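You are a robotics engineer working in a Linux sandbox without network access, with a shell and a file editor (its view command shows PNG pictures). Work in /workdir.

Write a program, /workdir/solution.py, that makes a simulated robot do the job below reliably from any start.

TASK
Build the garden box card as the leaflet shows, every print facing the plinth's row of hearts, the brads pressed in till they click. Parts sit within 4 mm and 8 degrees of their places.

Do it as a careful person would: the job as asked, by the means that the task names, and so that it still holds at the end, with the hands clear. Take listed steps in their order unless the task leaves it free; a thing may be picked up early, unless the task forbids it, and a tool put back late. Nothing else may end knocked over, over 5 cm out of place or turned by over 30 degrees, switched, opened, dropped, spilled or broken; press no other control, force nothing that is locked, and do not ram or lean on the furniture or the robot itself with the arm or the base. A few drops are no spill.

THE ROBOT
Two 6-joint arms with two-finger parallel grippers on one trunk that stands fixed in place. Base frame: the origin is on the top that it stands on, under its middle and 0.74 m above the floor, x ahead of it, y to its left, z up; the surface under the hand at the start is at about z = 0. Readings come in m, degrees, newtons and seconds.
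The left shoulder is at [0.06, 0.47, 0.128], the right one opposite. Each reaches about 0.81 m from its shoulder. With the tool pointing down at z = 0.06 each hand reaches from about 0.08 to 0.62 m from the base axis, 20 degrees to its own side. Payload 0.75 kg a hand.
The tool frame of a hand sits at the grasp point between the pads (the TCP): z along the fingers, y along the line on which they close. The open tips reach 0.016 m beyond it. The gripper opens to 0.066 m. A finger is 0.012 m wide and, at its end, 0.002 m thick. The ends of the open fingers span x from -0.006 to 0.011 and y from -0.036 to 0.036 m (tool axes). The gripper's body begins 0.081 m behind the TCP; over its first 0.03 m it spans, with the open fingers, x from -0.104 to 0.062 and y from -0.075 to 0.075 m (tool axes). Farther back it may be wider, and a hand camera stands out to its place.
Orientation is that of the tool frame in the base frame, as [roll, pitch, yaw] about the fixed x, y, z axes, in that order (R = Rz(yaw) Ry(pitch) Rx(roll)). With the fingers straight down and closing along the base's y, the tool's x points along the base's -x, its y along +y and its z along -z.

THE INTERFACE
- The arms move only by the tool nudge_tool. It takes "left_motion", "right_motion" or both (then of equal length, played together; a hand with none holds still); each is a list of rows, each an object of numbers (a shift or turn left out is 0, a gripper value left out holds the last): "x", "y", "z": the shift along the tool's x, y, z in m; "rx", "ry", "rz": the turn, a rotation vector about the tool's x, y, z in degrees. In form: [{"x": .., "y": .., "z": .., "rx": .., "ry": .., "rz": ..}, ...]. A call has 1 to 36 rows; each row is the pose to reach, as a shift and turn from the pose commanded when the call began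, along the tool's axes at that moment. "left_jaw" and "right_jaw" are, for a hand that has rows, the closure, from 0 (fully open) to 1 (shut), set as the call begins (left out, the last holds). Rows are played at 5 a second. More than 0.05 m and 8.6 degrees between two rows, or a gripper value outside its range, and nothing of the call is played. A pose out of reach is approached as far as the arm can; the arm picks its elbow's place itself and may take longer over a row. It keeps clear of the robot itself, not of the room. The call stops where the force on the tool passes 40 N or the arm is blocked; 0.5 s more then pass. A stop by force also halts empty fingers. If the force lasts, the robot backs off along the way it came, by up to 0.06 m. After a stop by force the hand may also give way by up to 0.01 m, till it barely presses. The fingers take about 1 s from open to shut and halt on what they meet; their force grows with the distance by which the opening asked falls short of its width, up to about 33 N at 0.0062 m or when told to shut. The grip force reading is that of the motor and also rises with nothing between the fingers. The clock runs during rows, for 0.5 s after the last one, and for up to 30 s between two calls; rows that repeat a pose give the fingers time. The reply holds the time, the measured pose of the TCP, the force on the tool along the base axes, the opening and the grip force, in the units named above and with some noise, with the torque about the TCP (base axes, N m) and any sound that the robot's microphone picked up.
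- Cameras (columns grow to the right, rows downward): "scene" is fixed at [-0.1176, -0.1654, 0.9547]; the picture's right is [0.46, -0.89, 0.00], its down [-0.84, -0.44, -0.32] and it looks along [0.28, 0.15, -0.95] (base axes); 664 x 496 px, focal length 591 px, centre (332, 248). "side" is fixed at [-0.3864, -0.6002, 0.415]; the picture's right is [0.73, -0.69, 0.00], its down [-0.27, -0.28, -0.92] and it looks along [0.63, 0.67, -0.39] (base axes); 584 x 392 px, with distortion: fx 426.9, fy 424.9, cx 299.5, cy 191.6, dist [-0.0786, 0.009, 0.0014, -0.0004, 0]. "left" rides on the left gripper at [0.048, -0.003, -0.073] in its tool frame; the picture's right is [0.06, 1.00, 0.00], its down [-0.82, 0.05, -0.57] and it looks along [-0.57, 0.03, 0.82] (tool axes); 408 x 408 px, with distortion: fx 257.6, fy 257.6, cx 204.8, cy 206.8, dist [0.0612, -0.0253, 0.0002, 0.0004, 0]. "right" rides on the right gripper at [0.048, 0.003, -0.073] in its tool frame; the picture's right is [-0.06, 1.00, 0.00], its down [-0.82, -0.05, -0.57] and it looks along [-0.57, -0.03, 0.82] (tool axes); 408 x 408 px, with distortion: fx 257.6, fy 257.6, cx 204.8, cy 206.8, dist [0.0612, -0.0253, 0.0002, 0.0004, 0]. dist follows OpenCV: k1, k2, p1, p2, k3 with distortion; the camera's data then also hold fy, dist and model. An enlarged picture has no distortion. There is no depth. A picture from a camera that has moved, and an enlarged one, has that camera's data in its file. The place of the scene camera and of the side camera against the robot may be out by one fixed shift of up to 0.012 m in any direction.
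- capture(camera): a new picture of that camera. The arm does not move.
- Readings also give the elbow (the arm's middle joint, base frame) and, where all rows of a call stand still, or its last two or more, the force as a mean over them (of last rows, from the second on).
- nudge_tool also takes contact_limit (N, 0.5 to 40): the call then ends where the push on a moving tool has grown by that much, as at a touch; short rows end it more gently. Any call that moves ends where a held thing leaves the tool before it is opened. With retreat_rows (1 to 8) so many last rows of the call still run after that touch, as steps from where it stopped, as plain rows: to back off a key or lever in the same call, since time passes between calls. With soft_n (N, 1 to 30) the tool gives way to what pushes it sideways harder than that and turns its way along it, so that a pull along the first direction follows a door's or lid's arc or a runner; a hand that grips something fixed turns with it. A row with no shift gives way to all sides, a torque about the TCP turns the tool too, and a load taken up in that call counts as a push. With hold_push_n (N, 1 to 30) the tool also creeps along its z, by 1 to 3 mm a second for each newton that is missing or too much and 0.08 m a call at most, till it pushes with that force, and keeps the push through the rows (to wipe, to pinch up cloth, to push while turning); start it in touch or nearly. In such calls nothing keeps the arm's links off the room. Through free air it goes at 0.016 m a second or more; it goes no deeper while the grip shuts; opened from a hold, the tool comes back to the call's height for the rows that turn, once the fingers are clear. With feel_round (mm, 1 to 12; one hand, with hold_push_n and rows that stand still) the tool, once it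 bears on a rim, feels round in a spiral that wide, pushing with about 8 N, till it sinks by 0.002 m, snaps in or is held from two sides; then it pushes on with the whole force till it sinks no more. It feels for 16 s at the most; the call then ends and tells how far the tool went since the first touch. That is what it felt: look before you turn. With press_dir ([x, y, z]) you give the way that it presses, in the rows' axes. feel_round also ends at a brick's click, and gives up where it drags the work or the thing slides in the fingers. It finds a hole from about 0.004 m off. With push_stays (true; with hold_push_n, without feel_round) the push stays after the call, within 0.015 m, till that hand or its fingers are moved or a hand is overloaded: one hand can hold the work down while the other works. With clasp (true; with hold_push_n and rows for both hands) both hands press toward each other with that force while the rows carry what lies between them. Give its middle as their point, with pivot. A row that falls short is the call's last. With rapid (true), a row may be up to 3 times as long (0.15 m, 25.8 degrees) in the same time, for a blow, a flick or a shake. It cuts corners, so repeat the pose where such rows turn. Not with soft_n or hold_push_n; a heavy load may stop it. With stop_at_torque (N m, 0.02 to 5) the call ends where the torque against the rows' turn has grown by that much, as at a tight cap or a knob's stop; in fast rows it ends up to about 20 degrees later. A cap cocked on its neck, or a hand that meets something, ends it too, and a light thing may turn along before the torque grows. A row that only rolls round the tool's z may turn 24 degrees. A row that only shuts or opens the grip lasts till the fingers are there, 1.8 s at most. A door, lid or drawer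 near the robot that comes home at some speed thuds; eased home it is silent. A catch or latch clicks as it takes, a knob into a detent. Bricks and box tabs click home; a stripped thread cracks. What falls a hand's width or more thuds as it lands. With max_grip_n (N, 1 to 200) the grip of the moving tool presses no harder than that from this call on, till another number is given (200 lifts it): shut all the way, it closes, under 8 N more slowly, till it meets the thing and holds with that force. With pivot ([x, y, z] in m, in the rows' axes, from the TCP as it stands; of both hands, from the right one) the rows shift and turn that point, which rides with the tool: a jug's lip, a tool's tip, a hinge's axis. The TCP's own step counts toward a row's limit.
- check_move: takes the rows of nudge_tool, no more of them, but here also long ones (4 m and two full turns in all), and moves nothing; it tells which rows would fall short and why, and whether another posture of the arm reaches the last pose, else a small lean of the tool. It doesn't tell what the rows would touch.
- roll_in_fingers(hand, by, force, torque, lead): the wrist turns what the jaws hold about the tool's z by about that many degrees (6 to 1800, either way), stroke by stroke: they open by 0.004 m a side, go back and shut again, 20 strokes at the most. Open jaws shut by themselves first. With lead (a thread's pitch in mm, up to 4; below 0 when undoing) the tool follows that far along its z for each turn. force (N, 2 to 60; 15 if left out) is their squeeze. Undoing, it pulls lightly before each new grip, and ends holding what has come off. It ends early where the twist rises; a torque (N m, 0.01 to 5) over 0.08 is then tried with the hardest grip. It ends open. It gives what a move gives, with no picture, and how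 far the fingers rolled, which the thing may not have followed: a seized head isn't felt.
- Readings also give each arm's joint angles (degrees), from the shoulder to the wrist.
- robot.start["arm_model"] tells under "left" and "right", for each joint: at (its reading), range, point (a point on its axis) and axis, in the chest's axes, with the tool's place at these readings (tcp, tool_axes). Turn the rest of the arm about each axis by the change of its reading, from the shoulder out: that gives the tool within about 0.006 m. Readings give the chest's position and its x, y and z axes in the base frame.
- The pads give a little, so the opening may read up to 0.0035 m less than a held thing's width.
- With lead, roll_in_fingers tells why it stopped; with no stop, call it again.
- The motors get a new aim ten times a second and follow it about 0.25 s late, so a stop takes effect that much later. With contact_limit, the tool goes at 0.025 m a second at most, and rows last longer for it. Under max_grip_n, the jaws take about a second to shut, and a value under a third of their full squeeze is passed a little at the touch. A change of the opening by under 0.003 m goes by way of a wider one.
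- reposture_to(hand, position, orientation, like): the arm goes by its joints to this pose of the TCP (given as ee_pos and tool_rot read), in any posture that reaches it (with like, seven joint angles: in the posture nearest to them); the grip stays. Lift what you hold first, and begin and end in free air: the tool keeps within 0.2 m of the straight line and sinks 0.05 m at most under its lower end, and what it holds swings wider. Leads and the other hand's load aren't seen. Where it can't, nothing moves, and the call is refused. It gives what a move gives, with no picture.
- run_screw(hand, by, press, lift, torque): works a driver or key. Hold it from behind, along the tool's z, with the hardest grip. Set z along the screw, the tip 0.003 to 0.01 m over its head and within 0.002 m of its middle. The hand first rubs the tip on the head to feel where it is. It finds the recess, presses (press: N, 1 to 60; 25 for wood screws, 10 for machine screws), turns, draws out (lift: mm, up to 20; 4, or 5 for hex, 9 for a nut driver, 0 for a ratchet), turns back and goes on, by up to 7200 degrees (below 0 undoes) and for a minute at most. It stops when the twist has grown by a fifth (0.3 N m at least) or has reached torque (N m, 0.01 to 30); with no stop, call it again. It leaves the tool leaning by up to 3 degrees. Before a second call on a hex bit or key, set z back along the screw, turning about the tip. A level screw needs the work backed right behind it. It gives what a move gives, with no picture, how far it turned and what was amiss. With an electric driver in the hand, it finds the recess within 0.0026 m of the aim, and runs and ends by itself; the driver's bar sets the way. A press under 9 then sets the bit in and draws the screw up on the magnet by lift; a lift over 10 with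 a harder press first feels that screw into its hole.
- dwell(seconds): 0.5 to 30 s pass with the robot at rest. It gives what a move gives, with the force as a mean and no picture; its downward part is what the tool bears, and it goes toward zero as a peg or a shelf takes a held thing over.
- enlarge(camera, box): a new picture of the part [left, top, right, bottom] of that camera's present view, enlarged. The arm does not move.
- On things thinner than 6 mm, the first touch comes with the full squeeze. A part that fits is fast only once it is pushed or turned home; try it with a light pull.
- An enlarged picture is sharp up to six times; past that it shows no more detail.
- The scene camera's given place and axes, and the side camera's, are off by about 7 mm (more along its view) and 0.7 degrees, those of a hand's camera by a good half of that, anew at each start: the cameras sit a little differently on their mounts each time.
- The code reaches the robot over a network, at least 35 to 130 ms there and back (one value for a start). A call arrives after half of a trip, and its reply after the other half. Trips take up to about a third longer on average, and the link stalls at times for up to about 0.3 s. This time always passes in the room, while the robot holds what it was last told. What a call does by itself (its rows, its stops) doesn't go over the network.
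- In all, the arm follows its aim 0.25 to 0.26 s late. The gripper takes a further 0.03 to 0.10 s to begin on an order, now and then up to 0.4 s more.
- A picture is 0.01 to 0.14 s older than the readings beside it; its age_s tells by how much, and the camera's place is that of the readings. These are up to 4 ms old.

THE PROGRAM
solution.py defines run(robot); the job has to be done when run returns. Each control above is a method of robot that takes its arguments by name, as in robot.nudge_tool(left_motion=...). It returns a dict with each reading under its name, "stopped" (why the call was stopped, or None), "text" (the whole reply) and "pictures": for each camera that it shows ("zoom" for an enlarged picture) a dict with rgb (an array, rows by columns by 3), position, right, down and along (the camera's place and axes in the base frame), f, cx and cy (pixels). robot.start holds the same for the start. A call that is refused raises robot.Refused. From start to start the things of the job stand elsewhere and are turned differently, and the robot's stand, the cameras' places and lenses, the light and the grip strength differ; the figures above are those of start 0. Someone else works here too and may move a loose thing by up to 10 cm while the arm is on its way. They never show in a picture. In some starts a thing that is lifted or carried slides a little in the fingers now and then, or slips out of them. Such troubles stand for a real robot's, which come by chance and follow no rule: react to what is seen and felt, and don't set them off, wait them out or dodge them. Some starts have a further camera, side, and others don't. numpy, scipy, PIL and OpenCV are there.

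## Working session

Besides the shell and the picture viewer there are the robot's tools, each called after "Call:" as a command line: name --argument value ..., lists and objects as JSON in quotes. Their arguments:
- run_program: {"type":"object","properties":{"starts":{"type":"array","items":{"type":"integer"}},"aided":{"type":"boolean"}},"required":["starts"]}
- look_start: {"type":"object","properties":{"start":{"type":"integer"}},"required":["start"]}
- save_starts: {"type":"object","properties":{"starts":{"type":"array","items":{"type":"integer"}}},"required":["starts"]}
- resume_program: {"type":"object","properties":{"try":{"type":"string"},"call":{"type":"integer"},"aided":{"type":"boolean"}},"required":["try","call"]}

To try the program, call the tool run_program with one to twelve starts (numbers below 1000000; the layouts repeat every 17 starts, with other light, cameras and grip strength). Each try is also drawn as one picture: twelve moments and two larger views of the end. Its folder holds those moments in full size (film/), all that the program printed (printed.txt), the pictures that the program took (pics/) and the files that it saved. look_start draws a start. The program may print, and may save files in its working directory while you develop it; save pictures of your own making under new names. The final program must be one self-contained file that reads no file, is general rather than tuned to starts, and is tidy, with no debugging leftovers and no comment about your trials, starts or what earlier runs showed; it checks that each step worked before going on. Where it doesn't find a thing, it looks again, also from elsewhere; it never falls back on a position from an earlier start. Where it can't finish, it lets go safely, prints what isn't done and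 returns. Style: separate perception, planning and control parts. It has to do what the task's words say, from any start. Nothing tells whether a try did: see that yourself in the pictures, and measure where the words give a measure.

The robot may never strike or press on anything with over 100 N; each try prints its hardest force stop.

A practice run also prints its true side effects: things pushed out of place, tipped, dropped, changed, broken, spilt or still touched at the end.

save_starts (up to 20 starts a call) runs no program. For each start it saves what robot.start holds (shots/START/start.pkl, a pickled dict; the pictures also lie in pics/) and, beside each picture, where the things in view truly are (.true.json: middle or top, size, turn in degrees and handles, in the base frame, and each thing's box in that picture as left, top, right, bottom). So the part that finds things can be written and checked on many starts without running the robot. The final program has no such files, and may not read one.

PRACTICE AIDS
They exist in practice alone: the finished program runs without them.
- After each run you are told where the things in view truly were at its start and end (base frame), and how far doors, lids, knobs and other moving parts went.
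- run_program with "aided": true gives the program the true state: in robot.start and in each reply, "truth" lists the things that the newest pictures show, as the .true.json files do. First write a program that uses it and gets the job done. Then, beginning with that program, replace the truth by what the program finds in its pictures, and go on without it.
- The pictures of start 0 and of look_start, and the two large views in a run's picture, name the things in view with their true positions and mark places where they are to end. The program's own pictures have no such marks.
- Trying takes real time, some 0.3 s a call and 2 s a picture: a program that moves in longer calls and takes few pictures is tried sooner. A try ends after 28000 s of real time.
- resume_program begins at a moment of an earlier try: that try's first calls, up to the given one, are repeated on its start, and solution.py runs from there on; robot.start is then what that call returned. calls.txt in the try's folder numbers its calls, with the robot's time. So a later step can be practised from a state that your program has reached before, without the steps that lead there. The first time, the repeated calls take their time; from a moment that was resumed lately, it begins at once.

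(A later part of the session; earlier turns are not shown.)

Call:
run_program --starts '[142,144,145,146,147,148,149,150,151,152,153,154]'

```text
start 142: the program ran to its end; ended at 988 s after 608 calls; force stops 0; side effects: none; picture: runs/044_start142/film.png
truly, at the start (base frame, m): slotted plinth middle [0.169, 0.024, 0.009], turned -72.0 degrees; sky panel middle [0.17, 0.259, 0.065], turned -89.0 degrees; tree cut-out middle [0.25, -0.256, 0.057], turned -85.0 degrees; cloud cut-out middle [0.256, -0.325, 0.058], turned -85.0 degrees; sun cut-out middle [0.244, -0.186, 0.062], turned -85.0 degrees; hill strip middle [0.13, 0.258, 0.038], turned -89.0 degrees; pink flower cut-out middle [0.199, -0.286, 0.041], turned -85.0 degrees; orange flower cut-out middle [0.203, -0.338, 0.044], turned -85.0 degrees; butterfly cut-out middle [0.194, -0.234, 0.047], turned -85.0 degrees; red flower cut-out middle [0.19, -0.182, 0.039], turned -85.0 degrees; meadow strip middle [0.088, 0.257, 0.028], turned -89.0 degrees; hello banner middle [0.046, 0.257, 0.022], turned -89.0 degrees; dotted side wall middle [0.214, 0.259, 0.071], turned -89.0 degrees; dotted side wall middle [0.256, 0.26, 0.071], turned -89.0 degrees; roof strip middle [0.111, -0.267, 0.03], turned -85.0 degrees; pink brad middle [0.293, -0.293, 0.009], turned -11.0 degrees
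truly, at the end (base frame, m): slotted plinth middle [0.189, 0.055, 0.009], turned -89.0 degrees; sky panel middle [0.246, 0.056, 0.063], turned -89.0 degrees; tree cut-out middle [0.221, 0.1, 0.055], turned -90.0 degrees; cloud cut-out middle [0.222, 0.056, 0.056], turned -88.0 degrees; sun cut-out middle [0.222, 0.012, 0.06], turned -89.0 degrees; hill strip middle [0.199, 0.056, 0.036], turned -89.0 degrees; pink flower cut-out middle [0.177, 0.107, 0.039], turned -89.0 degrees; orange flower cut-out middle [0.177, 0.072, 0.042], turned -89.0 degrees; butterfly cut-out middle [0.178, 0.038, 0.045], turned -89.0 degrees; red flower cut-out middle [0.178, 0.004, 0.037], turned -89.0 degrees; meadow strip middle [0.156, 0.055, 0.026], turned -89.0 degrees; hello banner middle [0.133, 0.055, 0.02], turned -89.0 degrees; dotted side wall middle [0.188, 0.13, 0.069], turned -179.0 degrees; dotted side wall middle [0.19, -0.019, 0.069], turned -179.0 degrees; roof strip middle [0.188, 0.056, 0.128], turned 91.0 degrees; pink brad middle [0.189, 0.011, 0.131], turned 79.0 degrees
The box card is built.

start 144: the program ran to its end; ended at 1188 s after 693 calls; force stops 0; side effects: none; picture: runs/044_start144/film.png
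truly, at the start (base frame, m): slotted plinth middle [0.196, 0.044, 0.009], turned -152.0 degrees; sky panel middle [0.17, 0.265, 0.065], turned -90.0 degrees; tree cut-out middle [0.254, -0.255, 0.057], turned -90.0 degrees; cloud cut-out middle [0.254, -0.325, 0.058], turned -90.0 degrees; sun cut-out middle [0.254, -0.185, 0.062], turned -90.0 degrees; hill strip middle [0.129, 0.265, 0.038], turned -90.0 degrees; pink flower cut-out middle [0.2, -0.281, 0.041], turned -90.0 degrees; orange flower cut-out middle [0.2, -0.333, 0.044], turned -90.0 degrees; butterfly cut-out middle [0.2, -0.229, 0.047], turned -90.0 degrees; red flower cut-out middle [0.2, -0.177, 0.039], turned -90.0 degrees; meadow strip middle [0.087, 0.265, 0.028], turned -90.0 degrees; hello banner middle [0.045, 0.265, 0.022], turned -90.0 degrees; dotted side wall middle [0.213, 0.265, 0.071], turned -90.0 degrees; dotted side wall middle [0.255, 0.265, 0.071], turned -90.0 degrees; roof strip middle [0.114, -0.255, 0.03], turned -90.0 degrees; pink brad middle [-0.022, -0.175, 0.009], turned -68.0 degrees
truly, at the end (base frame, m): slotted plinth middle [0.183, 0.056, 0.009], turned -91.0 degrees; sky panel middle [0.24, 0.056, 0.063], turned -91.0 degrees; tree cut-out middle [0.215, 0.099, 0.055], turned -91.0 degrees; cloud cut-out middle [0.216, 0.055, 0.056], turned -90.0 degrees; sun cut-out middle [0.213, 0.011, 0.06], turned -91.0 degrees; hill strip middle [0.194, 0.056, 0.036], turned -91.0 degrees; pink flower cut-out middle [0.172, 0.107, 0.039], turned -91.0 degrees; orange flower cut-out middle [0.172, 0.073, 0.042], turned -90.0 degrees; butterfly cut-out middle [0.172, 0.039, 0.045], turned -90.0 degrees; red flower cut-out middle [0.171, 0.005, 0.037], turned -91.0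 degrees; meadow strip middle [0.15, 0.056, 0.026], turned -90.0 degrees; hello banner middle [0.128, 0.057, 0.02], turned -91.0 degrees; dotted side wall middle [0.184, 0.132, 0.069], turned 179.0 degrees; dotted side wall middle [0.182, -0.016, 0.069], turned 179.0 degrees; roof strip middle [0.182, 0.061, 0.128], turned 89.0 degrees; pink brad middle [0.288, -0.124, 0.007], turned 145.0 degrees
Stopped: a brad does not click
Not done: brad 3, checking the card

start 145: the program ran to its end; ended at 1054 s after 669 calls; force stops 0; side effects: none; picture: runs/044_start145/film.png
truly, at the start (base frame, m): slotted plinth middle [0.222, 0.046, 0.009], turned -171.0 degrees; sky panel middle [0.15, 0.261, 0.065], turned -89.0 degrees; tree cut-out middle [0.254, -0.255, 0.057], turned -90.0 degrees; cloud cut-out middle [0.254, -0.325, 0.058], turned -90.0 degrees; sun cut-out middle [0.254, -0.185, 0.062], turned -90.0 degrees; hill strip middle [0.11, 0.26, 0.038], turned -89.0 degrees; pink flower cut-out middle [0.2, -0.281, 0.041], turned -90.0 degrees; orange flower cut-out middle [0.2, -0.333, 0.044], turned -90.0 degrees; butterfly cut-out middle [0.2, -0.229, 0.047], turned -90.0 degrees; red flower cut-out middle [0.2, -0.177, 0.039], turned -90.0 degrees; meadow strip middle [0.068, 0.259, 0.028], turned -89.0 degrees; hello banner middle [0.026, 0.258, 0.022], turned -89.0 degrees; dotted side wall middle [0.194, 0.262, 0.071], turned -89.0 degrees; dotted side wall middle [0.236, 0.263, 0.071], turned -89.0 degrees; roof strip middle [0.114, -0.255, 0.03], turned -90.0 degrees; pink brad middle [0.308, -0.121, 0.009], turned 56.0 degrees
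truly, at the end (base frame, m): slotted plinth middle [0.181, 0.056, 0.009], turned -91.0 degrees; sky panel middle [0.238, 0.055, 0.063], turned -91.0 degrees; tree cut-out middle [0.215, 0.099, 0.055], turned -91.0 degrees; cloud cut-out middle [0.216, 0.055, 0.056], turned -91.0 degrees; sun cut-out middle [0.213, 0.011, 0.06], turned -91.0 degrees; hill strip middle [0.192, 0.056, 0.036], turned -91.0 degrees; pink flower cut-out middle [0.171, 0.107, 0.039], turned -91.0 degrees; orange flower cut-out middle [0.171, 0.074, 0.042], turned -91.0 degrees; butterfly cut-out middle [0.17, 0.04, 0.045], turned -91.0 degrees; red flower cut-out middle [0.169, 0.005, 0.037], turned -91.0 degrees; meadow strip middle [0.148, 0.057, 0.026], turned -91.0 degrees; hello banner middle [0.126, 0.058, 0.02], turned -91.0 degrees; dotted side wall middle [0.183, 0.13, 0.069], turned 179.0 degrees; dotted side wall middle [0.18, -0.017, 0.069], turned 179.0 degrees; roof strip middle [0.182, 0.057, 0.128], turned 89.0 degrees; pink brad middle [0.181, 0.012, 0.131], turned -32.0 degrees
The box card is built.

start 146: the program ran to its end; ended at 1237 s after 731 calls; force stops 0; side effects: none; picture: runs/044_start146/film.png
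truly, at the start (base frame, m): slotted plinth middle [0.218, -0.014, 0.009], turned 103.0 degrees; sky panel middle [0.156, 0.271, 0.065], turned -89.0 degrees; tree cut-out middle [0.254, -0.255, 0.057], turned -90.0 degrees; cloud cut-out middle [0.254, -0.325, 0.058], turned -90.0 degrees; sun cut-out middle [0.254, -0.185, 0.062], turned -90.0 degrees; hill strip middle [0.115, 0.271, 0.038], turned -89.0 degrees; pink flower cut-out middle [0.2, -0.281, 0.041], turned -90.0 degrees; orange flower cut-out middle [0.2, -0.333, 0.044], turned -90.0 degrees; butterfly cut-out middle [0.2, -0.229, 0.047], turned -90.0 degrees; red flower cut-out middle [0.2, -0.177, 0.039], turned -90.0 degrees; meadow strip middle [0.073, 0.27, 0.028], turned -89.0 degrees; hello banner middle [0.031, 0.269, 0.022], turned -89.0 degrees; dotted side wall middle [0.199, 0.272, 0.071], turned -89.0 degrees; dotted side wall middle [0.241, 0.273, 0.071], turned -89.0 degrees; roof strip middle [0.114, -0.255, 0.03], turned -90.0 degrees; pink brad middle [0.122, -0.111, 0.009], turned 25.0 degrees
truly, at the end (base frame, m): slotted plinth middle [0.19, 0.057, 0.009], turned -90.0 degrees; sky panel middle [0.247, 0.057, 0.063], turned -90.0 degrees; tree cut-out middle [0.222, 0.101, 0.055], turned -90.0 degrees; cloud cut-out middle [0.223, 0.057, 0.056], turned -90.0 degrees; sun cut-out middle [0.223, 0.013, 0.06], turned -90.0 degrees; hill strip middle [0.201, 0.057, 0.036], turned -90.0 degrees; pink flower cut-out middle [0.179, 0.108, 0.039], turned -90.0 degrees; orange flower cut-out middle [0.179, 0.074, 0.042], turned -90.0 degrees; butterfly cut-out middle [0.179, 0.04, 0.045], turned -90.0 degrees; red flower cut-out middle [0.179, 0.006, 0.037], turned -90.0 degrees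; meadow strip middle [0.157, 0.057, 0.026], turned -90.0 degrees; hello banner middle [0.135, 0.058, 0.02], turned -90.0 degrees; dotted side wall middle [0.19, 0.131, 0.069], turned 180.0 degrees; dotted side wall middle [0.189, -0.017, 0.069], turned 180.0 degrees; roof strip middle [0.189, 0.058, 0.128], turned 90.0 degrees; pink brad middle [0.189, 0.103, 0.131], turned 60.0 degrees
The box card is built.

start 147: the program ran to its end; ended at 1130 s after 654 calls; force stops 0; side effects: none; picture: runs/044_start147/film.png
truly, at the start (base frame, m): slotted plinth middle [0.212, 0.033, 0.009], turned 144.0 degrees; sky panel middle [0.168, 0.271, 0.065], turned -87.0 degrees; tree cut-out middle [0.256, -0.26, 0.057], turned -88.0 degrees; cloud cut-out middle [0.259, -0.33, 0.058], turned -88.0 degrees; sun cut-out middle [0.254, -0.19, 0.062], turned -88.0 degrees; hill strip middle [0.128, 0.269, 0.038], turned -87.0 degrees; pink flower cut-out middle [0.203, -0.288, 0.041], turned -88.0 degrees; orange flower cut-out middle [0.205, -0.34, 0.044], turned -88.0 degrees; butterfly cut-out middle [0.201, -0.236, 0.047], turned -88.0 degrees; red flower cut-out middle [0.2, -0.184, 0.039], turned -88.0 degrees; meadow strip middle [0.086, 0.266, 0.028], turned -87.0 degrees; hello banner middle [0.044, 0.264, 0.022], turned -87.0 degrees; dotted side wall middle [0.212, 0.274, 0.071], turned -87.0 degrees; dotted side wall middle [0.254, 0.276, 0.071], turned -87.0 degrees; roof strip middle [0.116, -0.265, 0.03], turned -88.0 degrees; pink brad middle [0.315, -0.163, 0.009], turned 114.0 degrees
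truly, at the end (base frame, m): slotted plinth middle [0.191, 0.06, 0.009], turned -91.0 degrees; sky panel middle [0.246, 0.059, 0.063], turned -91.0 degrees; tree cut-out middle [0.223, 0.103, 0.055], turned -91.0 degrees; cloud cut-out middle [0.224, 0.059, 0.056], turned -91.0 degrees; sun cut-out middle [0.223, 0.015, 0.06], turned -91.0 degrees; hill strip middle [0.202, 0.06, 0.036], turned -91.0 degrees; pink flower cut-out middle [0.181, 0.111, 0.039], turned -91.0 degrees; orange flower cut-out middle [0.18, 0.077, 0.042], turned -91.0 degrees; butterfly cut-out middle [0.18, 0.043, 0.045], turned -91.0 degrees; red flower cut-out middle [0.179, 0.009, 0.037], turned -91.0 degrees; meadow strip middle [0.158, 0.06, 0.026], turned -91.0 degrees; hello banner middle [0.136, 0.061, 0.02], turned -91.0 degrees; dotted side wall middle [0.192, 0.136, 0.069], turned 179.0 degrees; dotted side wall middle [0.189, -0.012, 0.069], turned 179.0 degrees; roof strip middle [0.192, 0.066, 0.128], turned 89.0 degrees; pink brad middle [0.191, 0.021, 0.131], turned 65.0 degrees
Stopped: a brad does not click
Not done: brad 3, checking the card

start 148: the program ran to its end; ended at 1154 s after 689 calls; force stops 0; side effects: none; picture: runs/044_start148/film.png
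truly, at the start (base frame, m): slotted plinth middle [0.207, 0.023, 0.009], turned 39.0 degrees; sky panel middle [0.173, 0.25, 0.065], turned -88.0 degrees; tree cut-out middle [0.254, -0.255, 0.057], turned -90.0 degrees; cloud cut-out middle [0.254, -0.325, 0.058], turned -90.0 degrees; sun cut-out middle [0.254, -0.185, 0.062], turned -90.0 degrees; hill strip middle [0.133, 0.249, 0.038], turned -88.0 degrees; pink flower cut-out middle [0.2, -0.281, 0.041], turned -90.0 degrees; orange flower cut-out middle [0.2, -0.333, 0.044], turned -90.0 degrees; butterfly cut-out middle [0.2, -0.229, 0.047], turned -90.0 degrees; red flower cut-out middle [0.2, -0.177, 0.039], turned -90.0 degrees; meadow strip middle [0.091, 0.247, 0.028], turned -88.0 degrees; hello banner middle [0.049, 0.246, 0.022], turned -88.0 degrees; dotted side wall middle [0.217, 0.252, 0.071], turned -88.0 degrees; dotted side wall middle [0.258, 0.253, 0.071], turned -88.0 degrees; roof strip middle [0.114, -0.255, 0.03], turned -90.0 degrees; pink brad middle [0.284, -0.395, 0.009], turned -24.0 degrees
truly, at the end (base frame, m): slotted plinth middle [0.191, 0.059, 0.009], turned -90.0 degrees; sky panel middle [0.245, 0.06, 0.063], turned -90.0 degrees; tree cut-out middle [0.223, 0.103, 0.055], turned -90.0 degrees; cloud cut-out middle [0.223, 0.059, 0.056], turned -89.0 degrees; sun cut-out middle [0.224, 0.015, 0.06], turned -90.0 degrees; hill strip middle [0.202, 0.059, 0.036], turned -90.0 degrees; pink flower cut-out middle [0.179, 0.11, 0.039], turned -90.0 degrees; orange flower cut-out middle [0.18, 0.076, 0.042], turned -90.0 degrees; butterfly cut-out middle [0.18, 0.042, 0.045], turned -90.0 degrees; red flower cut-out middle [0.18, 0.008, 0.037], turned -90.0 degrees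; meadow strip middle [0.158, 0.059, 0.026], turned -90.0 degrees; hello banner middle [0.135, 0.06, 0.02], turned -90.0 degrees; dotted side wall middle [0.191, 0.134, 0.069], turned -180.0 degrees; dotted side wall middle [0.191, -0.014, 0.069], turned -180.0 degrees; roof strip middle [0.191, 0.059, 0.128], turned 90.0 degrees; pink brad middle [0.191, 0.104, 0.131], turned 137.0 degrees
The box card is built.

start 149: the program ran to its end; ended at 1156 s after 678 calls; force stops 0; side effects: none; picture: runs/044_start149/film.png
truly, at the start (base frame, m): slotted plinth middle [0.217, 0.003, 0.009], turned 89.0 degrees; sky panel middle [0.149, 0.269, 0.065], turned -91.0 degrees; tree cut-out middle [0.254, -0.255, 0.057], turned -90.0 degrees; cloud cut-out middle [0.254, -0.325, 0.058], turned -90.0 degrees; sun cut-out middle [0.254, -0.185, 0.062], turned -90.0 degrees; hill strip middle [0.109, 0.27, 0.038], turned -91.0 degrees; pink flower cut-out middle [0.2, -0.281, 0.041], turned -90.0 degrees; orange flower cut-out middle [0.2, -0.333, 0.044], turned -90.0 degrees; butterfly cut-out middle [0.2, -0.229, 0.047], turned -90.0 degrees; red flower cut-out middle [0.2, -0.177, 0.039], turned -90.0 degrees; meadow strip middle [0.067, 0.271, 0.028], turned -91.0 degrees; hello banner middle [0.025, 0.271, 0.022], turned -91.0 degrees; dotted side wall middle [0.193, 0.269, 0.071], turned -91.0 degrees; dotted side wall middle [0.235, 0.268, 0.071], turned -91.0 degrees; roof strip middle [0.114, -0.255, 0.03], turned -90.0 degrees; pink brad middle [0.32, -0.121, 0.009], turned -4.0 degrees
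truly, at the end (base frame, m): slotted plinth middle [0.19, 0.061, 0.009], turned -90.0 degrees; sky panel middle [0.245, 0.061, 0.063], turned -90.0 degrees; tree cut-out middle [0.222, 0.105, 0.055], turned -90.0 degrees; cloud cut-out middle [0.223, 0.061, 0.056], turned -90.0 degrees; sun cut-out middle [0.223, 0.017, 0.06], turned -90.0 degrees; hill strip middle [0.201, 0.061, 0.036], turned -90.0 degrees; pink flower cut-out middle [0.18, 0.113, 0.039], turned -90.0 degrees; orange flower cut-out middle [0.179, 0.078, 0.042], turned -90.0 degrees; butterfly cut-out middle [0.179, 0.044, 0.045], turned -90.0 degrees; red flower cut-out middle [0.179, 0.01, 0.037], turned -90.0 degrees; meadow strip middle [0.157, 0.061, 0.026], turned -90.0 degrees; hello banner middle [0.135, 0.062, 0.02], turned -90.0 degrees; dotted side wall middle [0.19, 0.135, 0.069], turned 180.0 degrees; dotted side wall middle [0.189, -0.013, 0.069], turned 180.0 degrees; roof strip middle [0.189, 0.061, 0.128], turned 90.0 degrees; pink brad middle [0.189, 0.106, 0.131], turned 126.0 degrees
The box card is built.

start 150: the program ran to its end; ended at 1108 s after 629 calls; force stops 0; side effects: none; picture: runs/044_start150/film.png
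truly, at the start (base frame, m): slotted plinth middle [0.22, 0.065, 0.009], turned 14.0 degrees; sky panel middle [0.152, 0.264, 0.065], turned -88.0 degrees; tree cut-out middle [0.254, -0.255, 0.057], turned -90.0 degrees; cloud cut-out middle [0.254, -0.325, 0.058], turned -90.0 degrees; sun cut-out middle [0.254, -0.185, 0.062], turned -90.0 degrees; hill strip middle [0.111, 0.262, 0.038], turned -88.0 degrees; pink flower cut-out middle [0.2, -0.281, 0.041], turned -90.0 degrees; orange flower cut-out middle [0.2, -0.333, 0.044], turned -90.0 degrees; butterfly cut-out middle [0.2, -0.229, 0.047], turned -90.0 degrees; red flower cut-out middle [0.2, -0.177, 0.039], turned -90.0 degrees; meadow strip middle [0.07, 0.26, 0.028], turned -88.0 degrees; hello banner middle [0.028, 0.258, 0.022], turned -88.0 degrees; dotted side wall middle [0.195, 0.265, 0.071], turned -88.0 degrees; dotted side wall middle [0.237, 0.267, 0.071], turned -88.0 degrees; roof strip middle [0.114, -0.255, 0.03], turned -90.0 degrees; pink brad middle [0.295, -0.349, 0.009], turned 140.0 degrees
truly, at the end (base frame, m): slotted plinth middle [0.187, 0.06, 0.009], turned -88.0 degrees; sky panel middle [0.242, 0.062, 0.063], turned -88.0 degrees; tree cut-out middle [0.217, 0.104, 0.055], turned -88.0 degrees; cloud cut-out middle [0.22, 0.061, 0.056], turned -88.0 degrees; sun cut-out middle [0.222, 0.016, 0.06], turned -88.0 degrees; hill strip middle [0.198, 0.06, 0.036], turned -88.0 degrees; pink flower cut-out middle [0.174, 0.11, 0.039], turned -88.0 degrees; orange flower cut-out middle [0.176, 0.076, 0.042], turned -88.0 degrees; butterfly cut-out middle [0.177, 0.042, 0.045], turned -88.0 degrees; red flower cut-out middle [0.178, 0.008, 0.037], turned -88.0 degrees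; meadow strip middle [0.154, 0.058, 0.026], turned -88.0 degrees; hello banner middle [0.132, 0.058, 0.02], turned -88.0 degrees; dotted side wall middle [0.184, 0.134, 0.069], turned -178.0 degrees; dotted side wall middle [0.19, -0.014, 0.069], turned -178.0 degrees; roof strip middle [0.186, 0.059, 0.128], turned 92.0 degrees; pink brad middle [0.184, 0.104, 0.131], turned -8.0 degrees
The box card is built.

start 151: the program ran to its end; ended at 1054 s after 658 calls; force stops 0; side effects: none; picture: runs/044_start151/film.png
truly, at the start (base frame, m): slotted plinth middle [0.217, 0.057, 0.009], turned 35.0 degrees; sky panel middle [0.17, 0.265, 0.065], turned -90.0 degrees; tree cut-out middle [0.254, -0.255, 0.057], turned -90.0 degrees; cloud cut-out middle [0.254, -0.325, 0.058], turned -90.0 degrees; sun cut-out middle [0.254, -0.185, 0.062], turned -90.0 degrees; hill strip middle [0.129, 0.265, 0.038], turned -90.0 degrees; pink flower cut-out middle [0.2, -0.281, 0.041], turned -90.0 degrees; orange flower cut-out middle [0.2, -0.333, 0.044], turned -90.0 degrees; butterfly cut-out middle [0.2, -0.229, 0.047], turned -90.0 degrees; red flower cut-out middle [0.2, -0.177, 0.039], turned -90.0 degrees; meadow strip middle [0.087, 0.265, 0.028], turned -90.0 degrees; hello banner middle [0.045, 0.265, 0.022], turned -90.0 degrees; dotted side wall middle [0.213, 0.265, 0.071], turned -90.0 degrees; dotted side wall middle [0.255, 0.265, 0.071], turned -90.0 degrees; roof strip middle [0.114, -0.255, 0.03], turned -90.0 degrees; pink brad middle [0.334, -0.326, 0.009], turned -53.0 degrees
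truly, at the end (base frame, m): slotted plinth middle [0.2, 0.062, 0.009], turned -89.0 degrees; sky panel middle [0.255, 0.063, 0.063], turned -89.0 degrees; tree cut-out middle [0.23, 0.106, 0.055], turned -89.0 degrees; cloud cut-out middle [0.233, 0.063, 0.056], turned -89.0 degrees; sun cut-out middle [0.232, 0.018, 0.06], turned -89.0 degrees; hill strip middle [0.211, 0.062, 0.036], turned -89.0 degrees; pink flower cut-out middle [0.188, 0.112, 0.039], turned -89.0 degrees; orange flower cut-out middle [0.189, 0.079, 0.042], turned -89.0 degrees; butterfly cut-out middle [0.189, 0.044, 0.045], turned -89.0 degrees; red flower cut-out middle [0.19, 0.01, 0.037], turned -89.0 degrees; meadow strip middle [0.167, 0.061, 0.026], turned -89.0 degrees; hello banner middle [0.145, 0.061, 0.02], turned -89.0 degrees; dotted side wall middle [0.198, 0.136, 0.069], turned -179.0 degrees; dotted side wall middle [0.201, -0.012, 0.069], turned -179.0 degrees; roof strip middle [0.199, 0.062, 0.128], turned 91.0 degrees; pink brad middle [0.198, 0.107, 0.131], turned 93.0 degrees
The box card is built.

start 152: the program ran to its end; ended at 1149 s after 689 calls; force stops 0; side effects: none; picture: runs/044_start152/film.png
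truly, at the start (base frame, m): slotted plinth middle [0.191, 0.042, 0.009], turned -23.0 degrees; sky panel middle [0.169, 0.269, 0.065], turned -90.0 degrees; tree cut-out middle [0.254, -0.255, 0.057], turned -90.0 degrees; cloud cut-out middle [0.254, -0.325, 0.058], turned -90.0 degrees; sun cut-out middle [0.254, -0.185, 0.062], turned -90.0 degrees; hill strip middle [0.129, 0.269, 0.038], turned -90.0 degrees; pink flower cut-out middle [0.2, -0.281, 0.041], turned -90.0 degrees; orange flower cut-out middle [0.2, -0.333, 0.044], turned -90.0 degrees; butterfly cut-out middle [0.2, -0.229, 0.047], turned -90.0 degrees; red flower cut-out middle [0.2, -0.177, 0.039], turned -90.0 degrees; meadow strip middle [0.087, 0.268, 0.028], turned -90.0 degrees; hello banner middle [0.045, 0.268, 0.022], turned -90.0 degrees; dotted side wall middle [0.213, 0.269, 0.071], turned -90.0 degrees; dotted side wall middle [0.255, 0.27, 0.071], turned -90.0 degrees; roof strip middle [0.114, -0.255, 0.03], turned -90.0 degrees; pink brad middle [0.188, -0.083, 0.009], turned -9.0 degrees
truly, at the end (base frame, m): slotted plinth middle [0.19, 0.059, 0.009], turned -90.0 degrees; sky panel middle [0.245, 0.06, 0.063], turned -90.0 degrees; tree cut-out middle [0.221, 0.103, 0.055], turned -90.0 degrees; cloud cut-out middle [0.223, 0.059, 0.056], turned -89.0 degrees; sun cut-out middle [0.223, 0.016, 0.06], turned -90.0 degrees; hill strip middle [0.201, 0.059, 0.036], turned -90.0 degrees; pink flower cut-out middle [0.178, 0.11, 0.039], turned -90.0 degrees; orange flower cut-out middle [0.179, 0.076, 0.042], turned -90.0 degrees; butterfly cut-out middle [0.179, 0.042, 0.045], turned -90.0 degrees; red flower cut-out middle [0.179, 0.008, 0.037], turned -90.0 degrees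; meadow strip middle [0.157, 0.059, 0.026], turned -90.0 degrees; hello banner middle [0.135, 0.059, 0.02], turned -90.0 degrees; dotted side wall middle [0.189, 0.133, 0.069], turned -180.0 degrees; dotted side wall middle [0.19, -0.015, 0.069], turned -180.0 degrees; roof strip middle [0.189, 0.06, 0.128], turned 90.0 degrees; pink brad middle [0.189, 0.015, 0.131], turned -124.0 degrees
The box card is built.

start 153: the program ran to its end; ended at 1095 s after 667 calls; force stops 0; side effects: none; picture: runs/044_start153/film.png
truly, at the start (base frame, m): slotted plinth middle [0.22, 0.023, 0.009], turned -174.0 degrees; sky panel middle [0.158, 0.27, 0.065], turned -92.0 degrees; tree cut-out middle [0.246, -0.258, 0.057], turned -87.0 degrees; cloud cut-out middle [0.249, -0.328, 0.058], turned -87.0 degrees; sun cut-out middle [0.242, -0.188, 0.062], turned -87.0 degrees; hill strip middle [0.117, 0.271, 0.038], turned -92.0 degrees; pink flower cut-out middle [0.193, -0.287, 0.041], turned -87.0 degrees; orange flower cut-out middle [0.196, -0.339, 0.044], turned -87.0 degrees; butterfly cut-out middle [0.191, -0.235, 0.047], turned -87.0 degrees; red flower cut-out middle [0.188, -0.183, 0.039], turned -87.0 degrees; meadow strip middle [0.075, 0.273, 0.028], turned -92.0 degrees; hello banner middle [0.033, 0.274, 0.022], turned -92.0 degrees; dotted side wall middle [0.201, 0.268, 0.071], turned -92.0 degrees; dotted side wall middle [0.243, 0.266, 0.071], turned -92.0 degrees; roof strip middle [0.106, -0.265, 0.03], turned -87.0 degrees; pink brad middle [0.049, 0.119, 0.009], turned -52.0 degrees
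truly, at the end (base frame, m): slotted plinth middle [0.19, 0.06, 0.009], turned -90.0 degrees; sky panel middle [0.245, 0.061, 0.063], turned -90.0 degrees; tree cut-out middle [0.222, 0.104, 0.055], turned -90.0 degrees; cloud cut-out middle [0.223, 0.06, 0.056], turned -90.0 degrees; sun cut-out middle [0.223, 0.016, 0.06], turned -90.0 degrees; hill strip middle [0.2, 0.06, 0.036], turned -90.0 degrees; pink flower cut-out middle [0.178, 0.111, 0.039], turned -90.0 degrees; orange flower cut-out middle [0.178, 0.077, 0.042], turned -89.0 degrees; butterfly cut-out middle [0.179, 0.043, 0.045], turned -90.0 degrees; red flower cut-out middle [0.179, 0.009, 0.037], turned -90.0 degrees; meadow strip middle [0.157, 0.06, 0.026], turned -90.0 degrees; hello banner middle [0.135, 0.06, 0.02], turned -90.0 degrees; dotted side wall middle [0.19, 0.134, 0.069], turned -180.0 degrees; dotted side wall middle [0.19, -0.014, 0.069], turned -180.0 degrees; roof strip middle [0.189, 0.06, 0.128], turned 90.0 degrees; pink brad middle [0.189, 0.105, 0.131], turned -112.0 degrees
The box card is built.

start 154: the program ran to its end; ended at 1150 s after 696 calls; force stops 0; side effects: none; picture: runs/044_start154/film.png
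truly, at the start (base frame, m): slotted plinth middle [0.2, 0.042, 0.009], turned 38.0 degrees; sky panel middle [0.159, 0.256, 0.065], turned -86.0 degrees; tree cut-out middle [0.248, -0.257, 0.057], turned -87.0 degrees; cloud cut-out middle [0.251, -0.327, 0.058], turned -87.0 degrees; sun cut-out middle [0.244, -0.187, 0.062], turned -87.0 degrees; hill strip middle [0.118, 0.253, 0.038], turned -86.0 degrees; pink flower cut-out middle [0.195, -0.285, 0.041], turned -87.0 degrees; orange flower cut-out middle [0.197, -0.337, 0.044], turned -87.0 degrees; butterfly cut-out middle [0.193, -0.233, 0.047], turned -87.0 degrees; red flower cut-out middle [0.19, -0.181, 0.039], turned -87.0 degrees; meadow strip middle [0.076, 0.25, 0.028], turned -86.0 degrees; hello banner middle [0.035, 0.247, 0.022], turned -86.0 degrees; dotted side wall middle [0.202, 0.259, 0.071], turned -86.0 degrees; dotted side wall middle [0.244, 0.262, 0.071], turned -86.0 degrees; roof strip middle [0.108, -0.263, 0.03], turned -87.0 degrees; pink brad middle [0.25, -0.413, 0.009], turned -30.0 degrees
truly, at the end (base frame, m): slotted plinth middle [0.188, 0.059, 0.009], turned -90.0 degrees; sky panel middle [0.245, 0.059, 0.063], turned -90.0 degrees; tree cut-out middle [0.219, 0.102, 0.055], turned -90.0 degrees; cloud cut-out middle [0.221, 0.058, 0.056], turned -90.0 degrees; sun cut-out middle [0.221, 0.014, 0.06], turned -90.0 degrees; hill strip middle [0.199, 0.059, 0.036], turned -90.0 degrees; pink flower cut-out middle [0.177, 0.109, 0.039], turned -90.0 degrees; orange flower cut-out middle [0.177, 0.075, 0.042], turned -90.0 degrees; butterfly cut-out middle [0.177, 0.042, 0.045], turned -90.0 degrees; red flower cut-out middle [0.177, 0.007, 0.037], turned -90.0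 degrees; meadow strip middle [0.155, 0.059, 0.026], turned -90.0 degrees; hello banner middle [0.133, 0.059, 0.02], turned -90.0 degrees; dotted side wall middle [0.188, 0.133, 0.069], turned 180.0 degrees; dotted side wall middle [0.187, -0.015, 0.069], turned -180.0 degrees; roof strip middle [0.188, 0.058, 0.128], turned -90.0 degrees; pink brad middle [0.188, 0.058, 0.131], turned 122.0 degrees
The box card is built.
```

View /workdir/runs/044_start147/film.png

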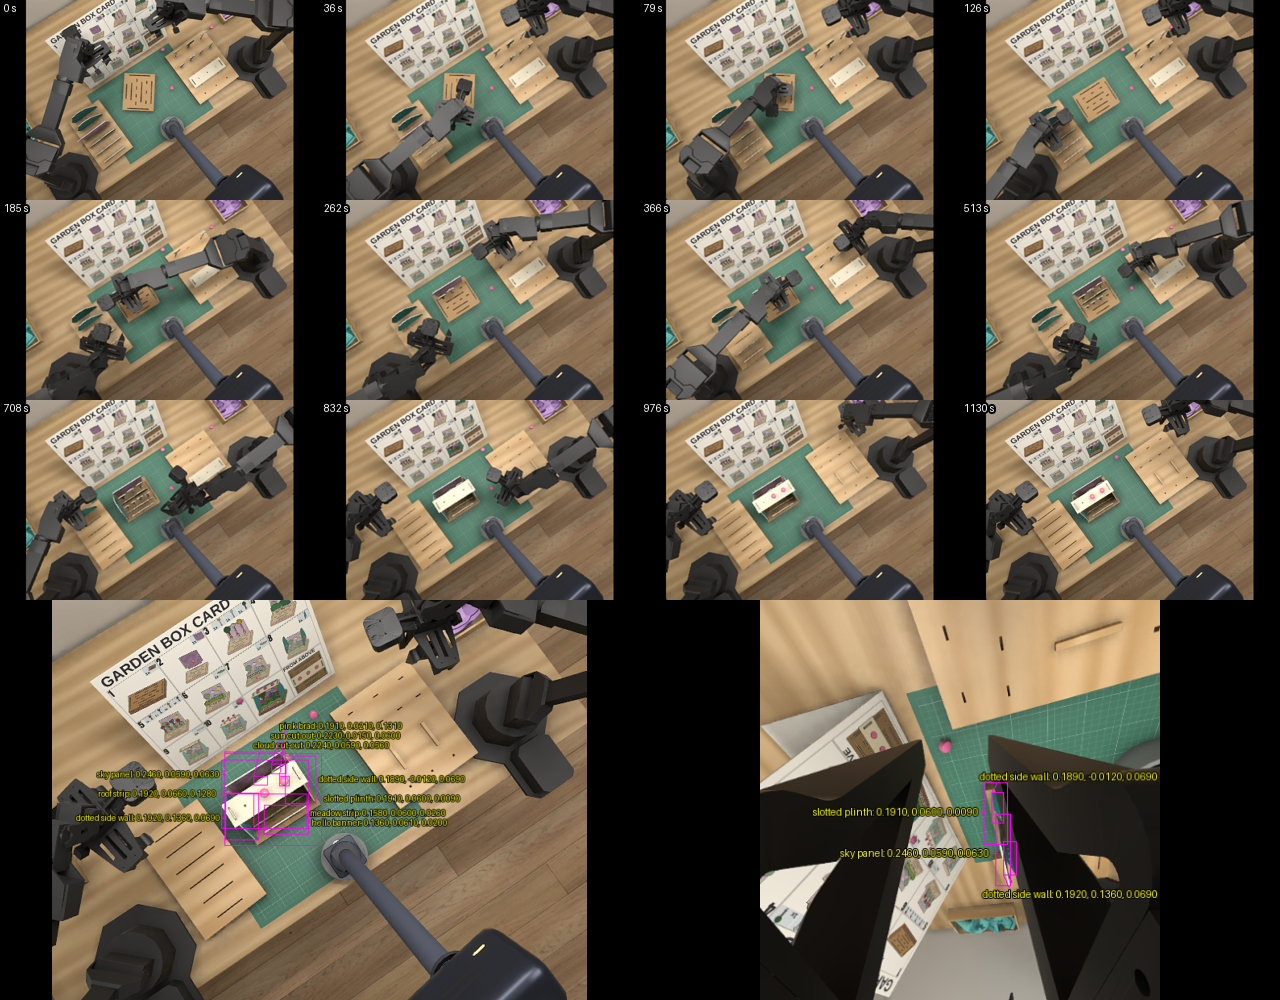

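```bash
cd /workdir; ls runs/044_start147 runs/044_start147/pics | tail -60; tail -110 runs/044_start147/calls.txt | cut -c1-200
```

```text
582_zoom.json
582_zoom.png
583_zoom.json
583_zoom.png
588_zoom.json
588_zoom.png
591_zoom.json
591_zoom.png
593_zoom.json
593_zoom.png
596_zoom.json
596_zoom.png
598_zoom.json
598_zoom.png
606_zoom.json
606_zoom.png
610_zoom.json
610_zoom.png
612_zoom.json
612_zoom.png
618_zoom.json
618_zoom.png
620_zoom.json
620_zoom.png
625_zoom.json
625_zoom.png
628_zoom.json
628_zoom.png
630_zoom.json
630_zoom.png
634_zoom.json
634_zoom.png
637_zoom.json
637_zoom.png
647_zoom.json
647_zoom.png
654_zoom.json
654_zoom.png
655_zoom.json
655_zoom.png
657_zoom.json
657_zoom.png
658_zoom.json
658_zoom.png
661_zoom.json
661_zoom.png
662_zoom.json
662_zoom.png
666_zoom.json
666_zoom.png
668_zoom.json
668_zoom.png
680_zoom.json
680_zoom.png
684_zoom.json
684_zoom.png
686_zoom.json
686_zoom.png
689_zoom.json
689_zoom.png
545 906.1 s nudge_tool
546 906.2 s enlarge
547 907.4 s nudge_tool
548 909.2 s nudge_tool
549 910.6 s nudge_tool
550 912.0 s nudge_tool
551 913.2 s nudge_tool
552 914.3 s nudge_tool
553 920.4 s nudge_tool
554 920.5 s enlarge
555 926.0 s nudge_tool
556 927.0 s nudge_tool
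557 927.1 s enlarge
558 928.9 s nudge_tool
559 929.0 s enlarge
560 930.3 s nudge_tool
561 931.1 s nudge_tool
562 931.9 s nudge_tool
563 932.7 s nudge_tool
564 935.0 s nudge_tool
565 935.1 s enlarge
566 936.8 s nudge_tool
567 936.9 s enlarge
568 938.7 s nudge_tool
569 940.1 s nudge_tool
570 941.5 s nudge_tool
571 942.6 s nudge_tool
572 942.6 s enlarge
573 949.6 s nudge_tool
574 954.9 s nudge_tool
575 955.0 s enlarge
576 961.5 s nudge_tool
577 961.6 s enlarge
578 972.1 s nudge_tool
579 973.3 s nudge_tool
580 974.4 s nudge_tool
581 974.4 s enlarge
582 976.1 s nudge_tool
583 976.1 s enlarge
584 977.4 s nudge_tool
585 979.2 s nudge_tool
586 980.0 s nudge_tool
587 980.8 s nudge_tool
588 982.2 s nudge_tool
589 983.6 s nudge_tool
590 985.1 s nudge_tool
591 986.1 s nudge_tool
592 991.4 s nudge_tool
593 991.5 s enlarge
594 1000.5 s nudge_tool
595 1001.3 s reposture_to
596 1002.9 s nudge_tool
597 1003.9 s nudge_tool
598 1007.7 s nudge_tool
599 1013.4 s nudge_tool
600 1013.5 s enlarge
601 1014.3 s enlarge
602 1020.0 s nudge_tool
603 1020.1 s enlarge
604 1020.8 s enlarge
605 1029.4 s nudge_tool
606 1029.5 s enlarge
607 1030.2 s enlarge
608 1035.9 s nudge_tool
609 1039.8 s nudge_tool
610 1040.8 s nudge_tool
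611 1040.8 s enlarge
612 1042.3 s nudge_tool
613 1042.4 s enlarge
614 1043.6 s nudge_tool
615 1044.4 s nudge_tool
616 1045.2 s nudge_tool
617 1046.8 s nudge_tool
618 1047.7 s nudge_tool
619 1048.5 s nudge_tool
620 1050.0 s nudge_tool
621 1051.3 s nudge_tool
622 1052.6 s nudge_tool
623 1053.6 s nudge_tool
624 1058.7 s nudge_tool
625 1058.8 s enlarge
626 1068.2 s nudge_tool
627 1069.7 s nudge_tool
628 1070.7 s nudge_tool
629 1070.8 s enlarge
630 1073.3 s nudge_tool
631 1073.4 s enlarge
632 1074.7 s nudge_tool
633 1076.9 s nudge_tool
634 1077.0 s enlarge
635 1079.1 s nudge_tool
636 1080.9 s nudge_tool
637 1083.0 s nudge_tool
638 1085.2 s nudge_tool
639 1087.8 s nudge_tool
640 1091.0 s nudge_tool
641 1095.1 s nudge_tool
642 1096.5 s nudge_tool
643 1098.1 s nudge_tool
644 1099.1 s nudge_tool
645 1101.0 s nudge_tool
646 1102.0 s nudge_tool
647 1112.4 s nudge_tool
648 1113.4 s nudge_tool
649 1117.1 s nudge_tool
650 1118.5 s nudge_tool
651 1120.1 s nudge_tool
652 1121.1 s nudge_tool
653 1125.5 s nudge_tool
654 1129.7 s nudge_tool
```

```bash
cd /workdir; grep -n "def .*brad\|def press\|def square\|def check\|def insist\|def straighten" src/h_job.py; sed -n '/def take_brad/,$p' src/h_job.py
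```

```text
139:    def inspect(self, brad, spot):
154:    def find_brad(self, brad):
247:    def insist(self, step, *arguments):
578:    def take_brad(self, brad, holes):
597:    def brad_goal(self, brad, height):
600:    def try_hole(self, arm, brad, watch):
616:    def seat_brad(self, arm, brad):
643:    def build_brad(self, brad):
658:    def check_all(self):
    def take_brad(self, brad, holes):
        """Lifts a brad, and sets it down again unless it can go into a hole from this grip."""
        world = self.world
        plan = self.plans[brad] = BradPlan([arm.plan for arm in self.arms.values()], brad, holes, self.missed)
        arm = self.arms[plan.side]
        arm.other.park()
        brad.attach(None, plan.source, world.play(brad) + spread(0.3, 1))
        self.grasp(arm, brad, plan.grip, BradPlan.OPEN, 18 * MM)
        arm.withdraw(12 * MM)
        if plan.seat is None:
            goal = plan.rest @ inv(brad.value)
            arm.approach(goal, None, 0.015)
            arm.settle(raised(goal, 3 * MM), (2, 2, 1))
            arm.move([goal], 1 * MM, touching=True)
            arm.set_gap(BradPlan.OPEN, rows=6)
            world.attach(brad, None, plan.rest, spread(1, 1))
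            world.lose(brad)
            arm.withdraw(20 * MM)

    def brad_goal(self, brad, height):
        return raised(self.world.roof.pose() @ self.plans[brad].seat, height) @ inv(brad.value)

    def try_hole(self, arm, brad, watch):
        """Lines the pin up above its hole and brings it down; tells whether it is both felt and seen to be in.

        The roof sways under the pin, so nothing else is learnt from that picture.
        """
        world, roof = self.world, self.world.roof
        around = apply(roof.pose(), self.plans[brad].seat[:3, 3]) + block((-0.025, 0.025), (-0.025, 0.025), (0, 0.02))
        arm.move([self.brad_goal(brad, PIN + 5 * MM)], 3 * MM, touching=True)
        watch.measure(roof, around)
        arm.settle(self.brad_goal(brad, PIN + 3 * MM), (0.5, 0.5, 1.5), apply(brad.value, [-PIN * UP]))
        short = arm.insert(self.brad_goal(brad, 2 * MM))
        world.touched(roof, brad)
        with world.belief.tentatively():
            self.lookout.see(watch.arm, roof, brad, around)
            return short < 3.5 * MM and apply(inv(roof.pose()) @ brad.pose(), -PIN * UP)[2] < -2.5 * MM

    def seat_brad(self, arm, brad):
        world, roof, seat_pose, clicks = self.world, self.world.roof, self.plans[brad].seat, self.world.clicks
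        watch = Watch(self.lookout, arm, brad, [self.brad_goal(brad, 0), self.brad_goal(brad, 0.04)],
                      apply(roof.pose(), seat_pose[:3, 3]), -130 * DEG * arm.hand.sign, 24 * DEG, 0.2)
        arm.approach(self.brad_goal(brad, PIN), None, 0.015)
        self.lookout.glance(arm, roof, brad)
        for _ in range(8):
            if self.try_hole(arm, brad, watch) or world.clicks > clicks:
                break
            world.allow_move(roof, 2)
        else:
            raise Trouble("a brad does not go into its hole")
        for depth in (0, 1.5, 3, 5, 8, 12, 18):
            if world.clicks == clicks:
                arm.move([self.brad_goal(brad, -depth * MM)], 1.5 * MM, touching=True, hold=2)
        if world.clicks == clicks:
            raise Trouble("a brad does not click")
        world.attach(brad, roof, seat_pose, spread((0.4, 0.4, 0.5), (2, 2, 0)))
        with world.belief.tentatively():
            watch.look()
            sway = self.offset(roof, ROOF_ON_WALLS)[0]
        axes = world.plinth.pose()[:3, :3]
        arm.settle(shift(*-axes[:, 0] * sway) @ arm.hand.pose(), (0.9, 2, 2), axes=axes, tries=4)
        arm.set_gap(BradPlan.RELEASED)
        arm.withdraw(14 * MM)
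        watch.look()

    def build_brad(self, brad):
        world = self.world
        holes = [x for x in BRAD_HOLES if all(abs(other.value[0, 3] - x) > 0.01 for other in world.load(world.roof))]
        for _ in range(5):
            if brad.parent is world.roof:
                return self.build_roof()
            if not world.holder(brad):
                self.lookout.find_brad(brad)
                self.take_brad(brad, holes)
            if world.holder(brad):
                self.seat_brad(self.arms[self.plans[brad].side], brad)
        raise Trouble("a brad cannot be brought into its hole")

    # ---- the end

    def check_all(self):
        """Looks at the finished card from both sides, and measures every part afresh."""
        world, plinth = self.world, self.world.plinth
        homes = {card: PLINTH_SEATS[name] for name, card in world.cards.items()} | {world.roof: ROOF_ON_WALLS}
        for part in homes:
            world.belief.loosen(part, spread(0.6, 0.4))
        for arm in self.arms.values():
            arm.other.park()
            self.lookout.see_from(arm, plinth, heading(plinth.pose()) - (90 + 50 * arm.hand.sign) * DEG, 35 * DEG, 0.27)
        amiss = [part.name for part, home in homes.items() if not self.is_home(part, home, 3.5 * MM, 7 * DEG)]
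        if amiss:
            raise Trouble("out of place: " + ", ".join(amiss))

    def let_go(self):
        """Sets down whatever the hands hold, and takes them away."""
        for arm in self.arms.values():
            for part in self.world.load(arm.hand.tool):
                with suppress(Exception):
                    arm.withdraw(18 * MM)
                    goal = resting_place(arm.plan)
                    arm.approach(goal, None, 0.02)
                    arm.move([goal], 1.5 * MM, touching=True)
                part.parent = None
            with suppress(Exception):
                arm.set_gap(min(arm.hand.gap + 8 * MM, MAX_GAP))
                arm.withdraw(20 * MM)
        for arm in self.arms.values():
            with suppress(Exception):
                arm.park()

    def steps(self):
        world = self.world
        yield "finding the things", self.lookout.survey
        for arm in self.arms.values():
            yield "calibrating the " + arm.side + " arm", lambda arm=arm: self.insist(self.lookout.calibrate, arm)
        yield "turning the plinth", lambda: self.insist(self.face_plinth)
        for name in PLINTH_SEATS:
            yield name, lambda name=name: self.insist(self.build_card, world.cards[name])
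        yield "roof", lambda: self.insist(self.build_roof)
        for brad in world.brads:
            yield brad.name, lambda brad=brad: self.insist(self.build_brad, brad)
        yield "checking the card", lambda: self.insist(self.check_all)
        yield "clearing the hands", self.lookout.park


def run(robot):
    builder = Builder(robot)
    steps = list(builder.steps())
    for index, (name, step) in enumerate(steps):
        try:
            step()
        except Exception as trouble:
            builder.let_go()
            print("Stopped:", trouble)
            print("Not done:", ", ".join(name for name, _ in steps[index:-1]))
            return
    print("The box card is built.")
```

```bash
cd /workdir; cat tile.py | head -30; ls runs/044_start147/pics/*.png | tail -16; ls runs/044_start144/pics/*.png | tail -16; tail -45 runs/044_start144/calls.txt; sed -n 240,275p src/h_job.py
```

```text
import cv2, numpy as np, sys
fs=sys.argv[2:]; h=520 if len(fs)<=3 else 400
ims=[cv2.imread(f) for f in fs]; ims=[cv2.resize(i,(int(i.shape[1]*h/i.shape[0]),h)) for i in ims]
rows=[np.hstack(ims[k:k+4]) for k in range(0,len(ims),4)]; w=max(r.shape[1] for r in rows)
cv2.imwrite(sys.argv[1],np.vstack([np.pad(r,((0,0),(0,w-r.shape[1]),(0,0))) for r in rows]))
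runs/044_start147/pics/630_zoom.png
runs/044_start147/pics/634_zoom.png
runs/044_start147/pics/637_zoom.png
runs/044_start147/pics/647_zoom.png
runs/044_start147/pics/654_zoom.png
runs/044_start147/pics/655_zoom.png
runs/044_start147/pics/657_zoom.png
runs/044_start147/pics/658_zoom.png
runs/044_start147/pics/661_zoom.png
runs/044_start147/pics/662_zoom.png
runs/044_start147/pics/666_zoom.png
runs/044_start147/pics/668_zoom.png
runs/044_start147/pics/680_zoom.png
runs/044_start147/pics/684_zoom.png
runs/044_start147/pics/686_zoom.png
runs/044_start147/pics/689_zoom.png
runs/044_start144/pics/676_zoom.png
runs/044_start144/pics/679_zoom.png
runs/044_start144/pics/681_zoom.png
runs/044_start144/pics/690_zoom.png
runs/044_start144/pics/693_zoom.png
runs/044_start144/pics/699_zoom.png
runs/044_start144/pics/702_zoom.png
runs/044_start144/pics/704_zoom.png
runs/044_start144/pics/707_zoom.png
runs/044_start144/pics/710_zoom.png
runs/044_start144/pics/712_zoom.png
runs/044_start144/pics/719_zoom.png
runs/044_start144/pics/722_zoom.png
runs/044_start144/pics/724_zoom.png
runs/044_start144/pics/726_zoom.png
runs/044_start144/pics/730_zoom.png
649 1100.6 s nudge_tool
650 1100.7 s enlarge
651 1104.6 s nudge_tool
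652 1105.6 s nudge_tool
653 1105.6 s enlarge
654 1107.1 s nudge_tool
655 1107.2 s enlarge
656 1109.5 s nudge_tool
657 1110.9 s nudge_tool
658 1112.3 s nudge_tool
659 1113.7 s nudge_tool
660 1114.7 s nudge_tool
661 1119.9 s nudge_tool
662 1120.0 s enlarge
663 1126.4 s nudge_tool
664 1127.3 s nudge_tool
665 1127.4 s enlarge
666 1129.5 s nudge_tool
667 1129.5 s enlarge
668 1131.7 s nudge_tool
669 1131.7 s enlarge
670 1133.9 s nudge_tool
671 1134.7 s nudge_tool
672 1136.6 s nudge_tool
673 1136.7 s enlarge
674 1138.6 s nudge_tool
675 1140.2 s nudge_tool
676 1141.9 s nudge_tool
677 1144.1 s nudge_tool
678 1146.7 s nudge_tool
679 1149.7 s nudge_tool
680 1153.5 s nudge_tool
681 1154.9 s nudge_tool
682 1156.7 s nudge_tool
683 1157.6 s nudge_tool
684 1159.2 s nudge_tool
685 1160.2 s nudge_tool
686 1170.2 s nudge_tool
687 1171.1 s nudge_tool
688 1174.5 s nudge_tool
689 1175.9 s nudge_tool
690 1177.8 s nudge_tool
691 1178.8 s nudge_tool
692 1184.0 s nudge_tool
693 1188.2 s nudge_tool
        self.arms = {"left": left, "right": right}
        self.lookout = Lookout(robot, self.world, self.arms)
        self.plans = {}
        self.missed = []         # tool poses at which the fingers did not get what they reached for

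    # ---- what all steps share

    def insist(self, step, *arguments):
        """Repeats a step after backing off from what stopped it, or looking for what it has lost."""
        setback = None
        for _ in range(12):
            try:
                if isinstance(setback, Interrupted):
                    self.back_off(setback.arm, setback.slipped)
                elif setback:
                    self.look_for(setback.thing)
                return step(*arguments)
            except (Interrupted, Lost) as trouble:
                setback = trouble
        raise setback

    def look_for(self, thing):
        world, hand = self.world, self.world.holder(thing)
        if hand and hand.empty:
            self.back_off(self.arms[hand.side], True)
        elif hand:
            world.allow_move(thing, 4)
        elif thing in world.boards:
            self.lookout.find(thing, 24, World.MOVED * 1.4)
        elif thing.parent:
            self.look_for(thing.parent)
        else:
            world.lose(thing)

    def back_off(self, arm, slipped):
        if slipped or arm.hand.empty:
```

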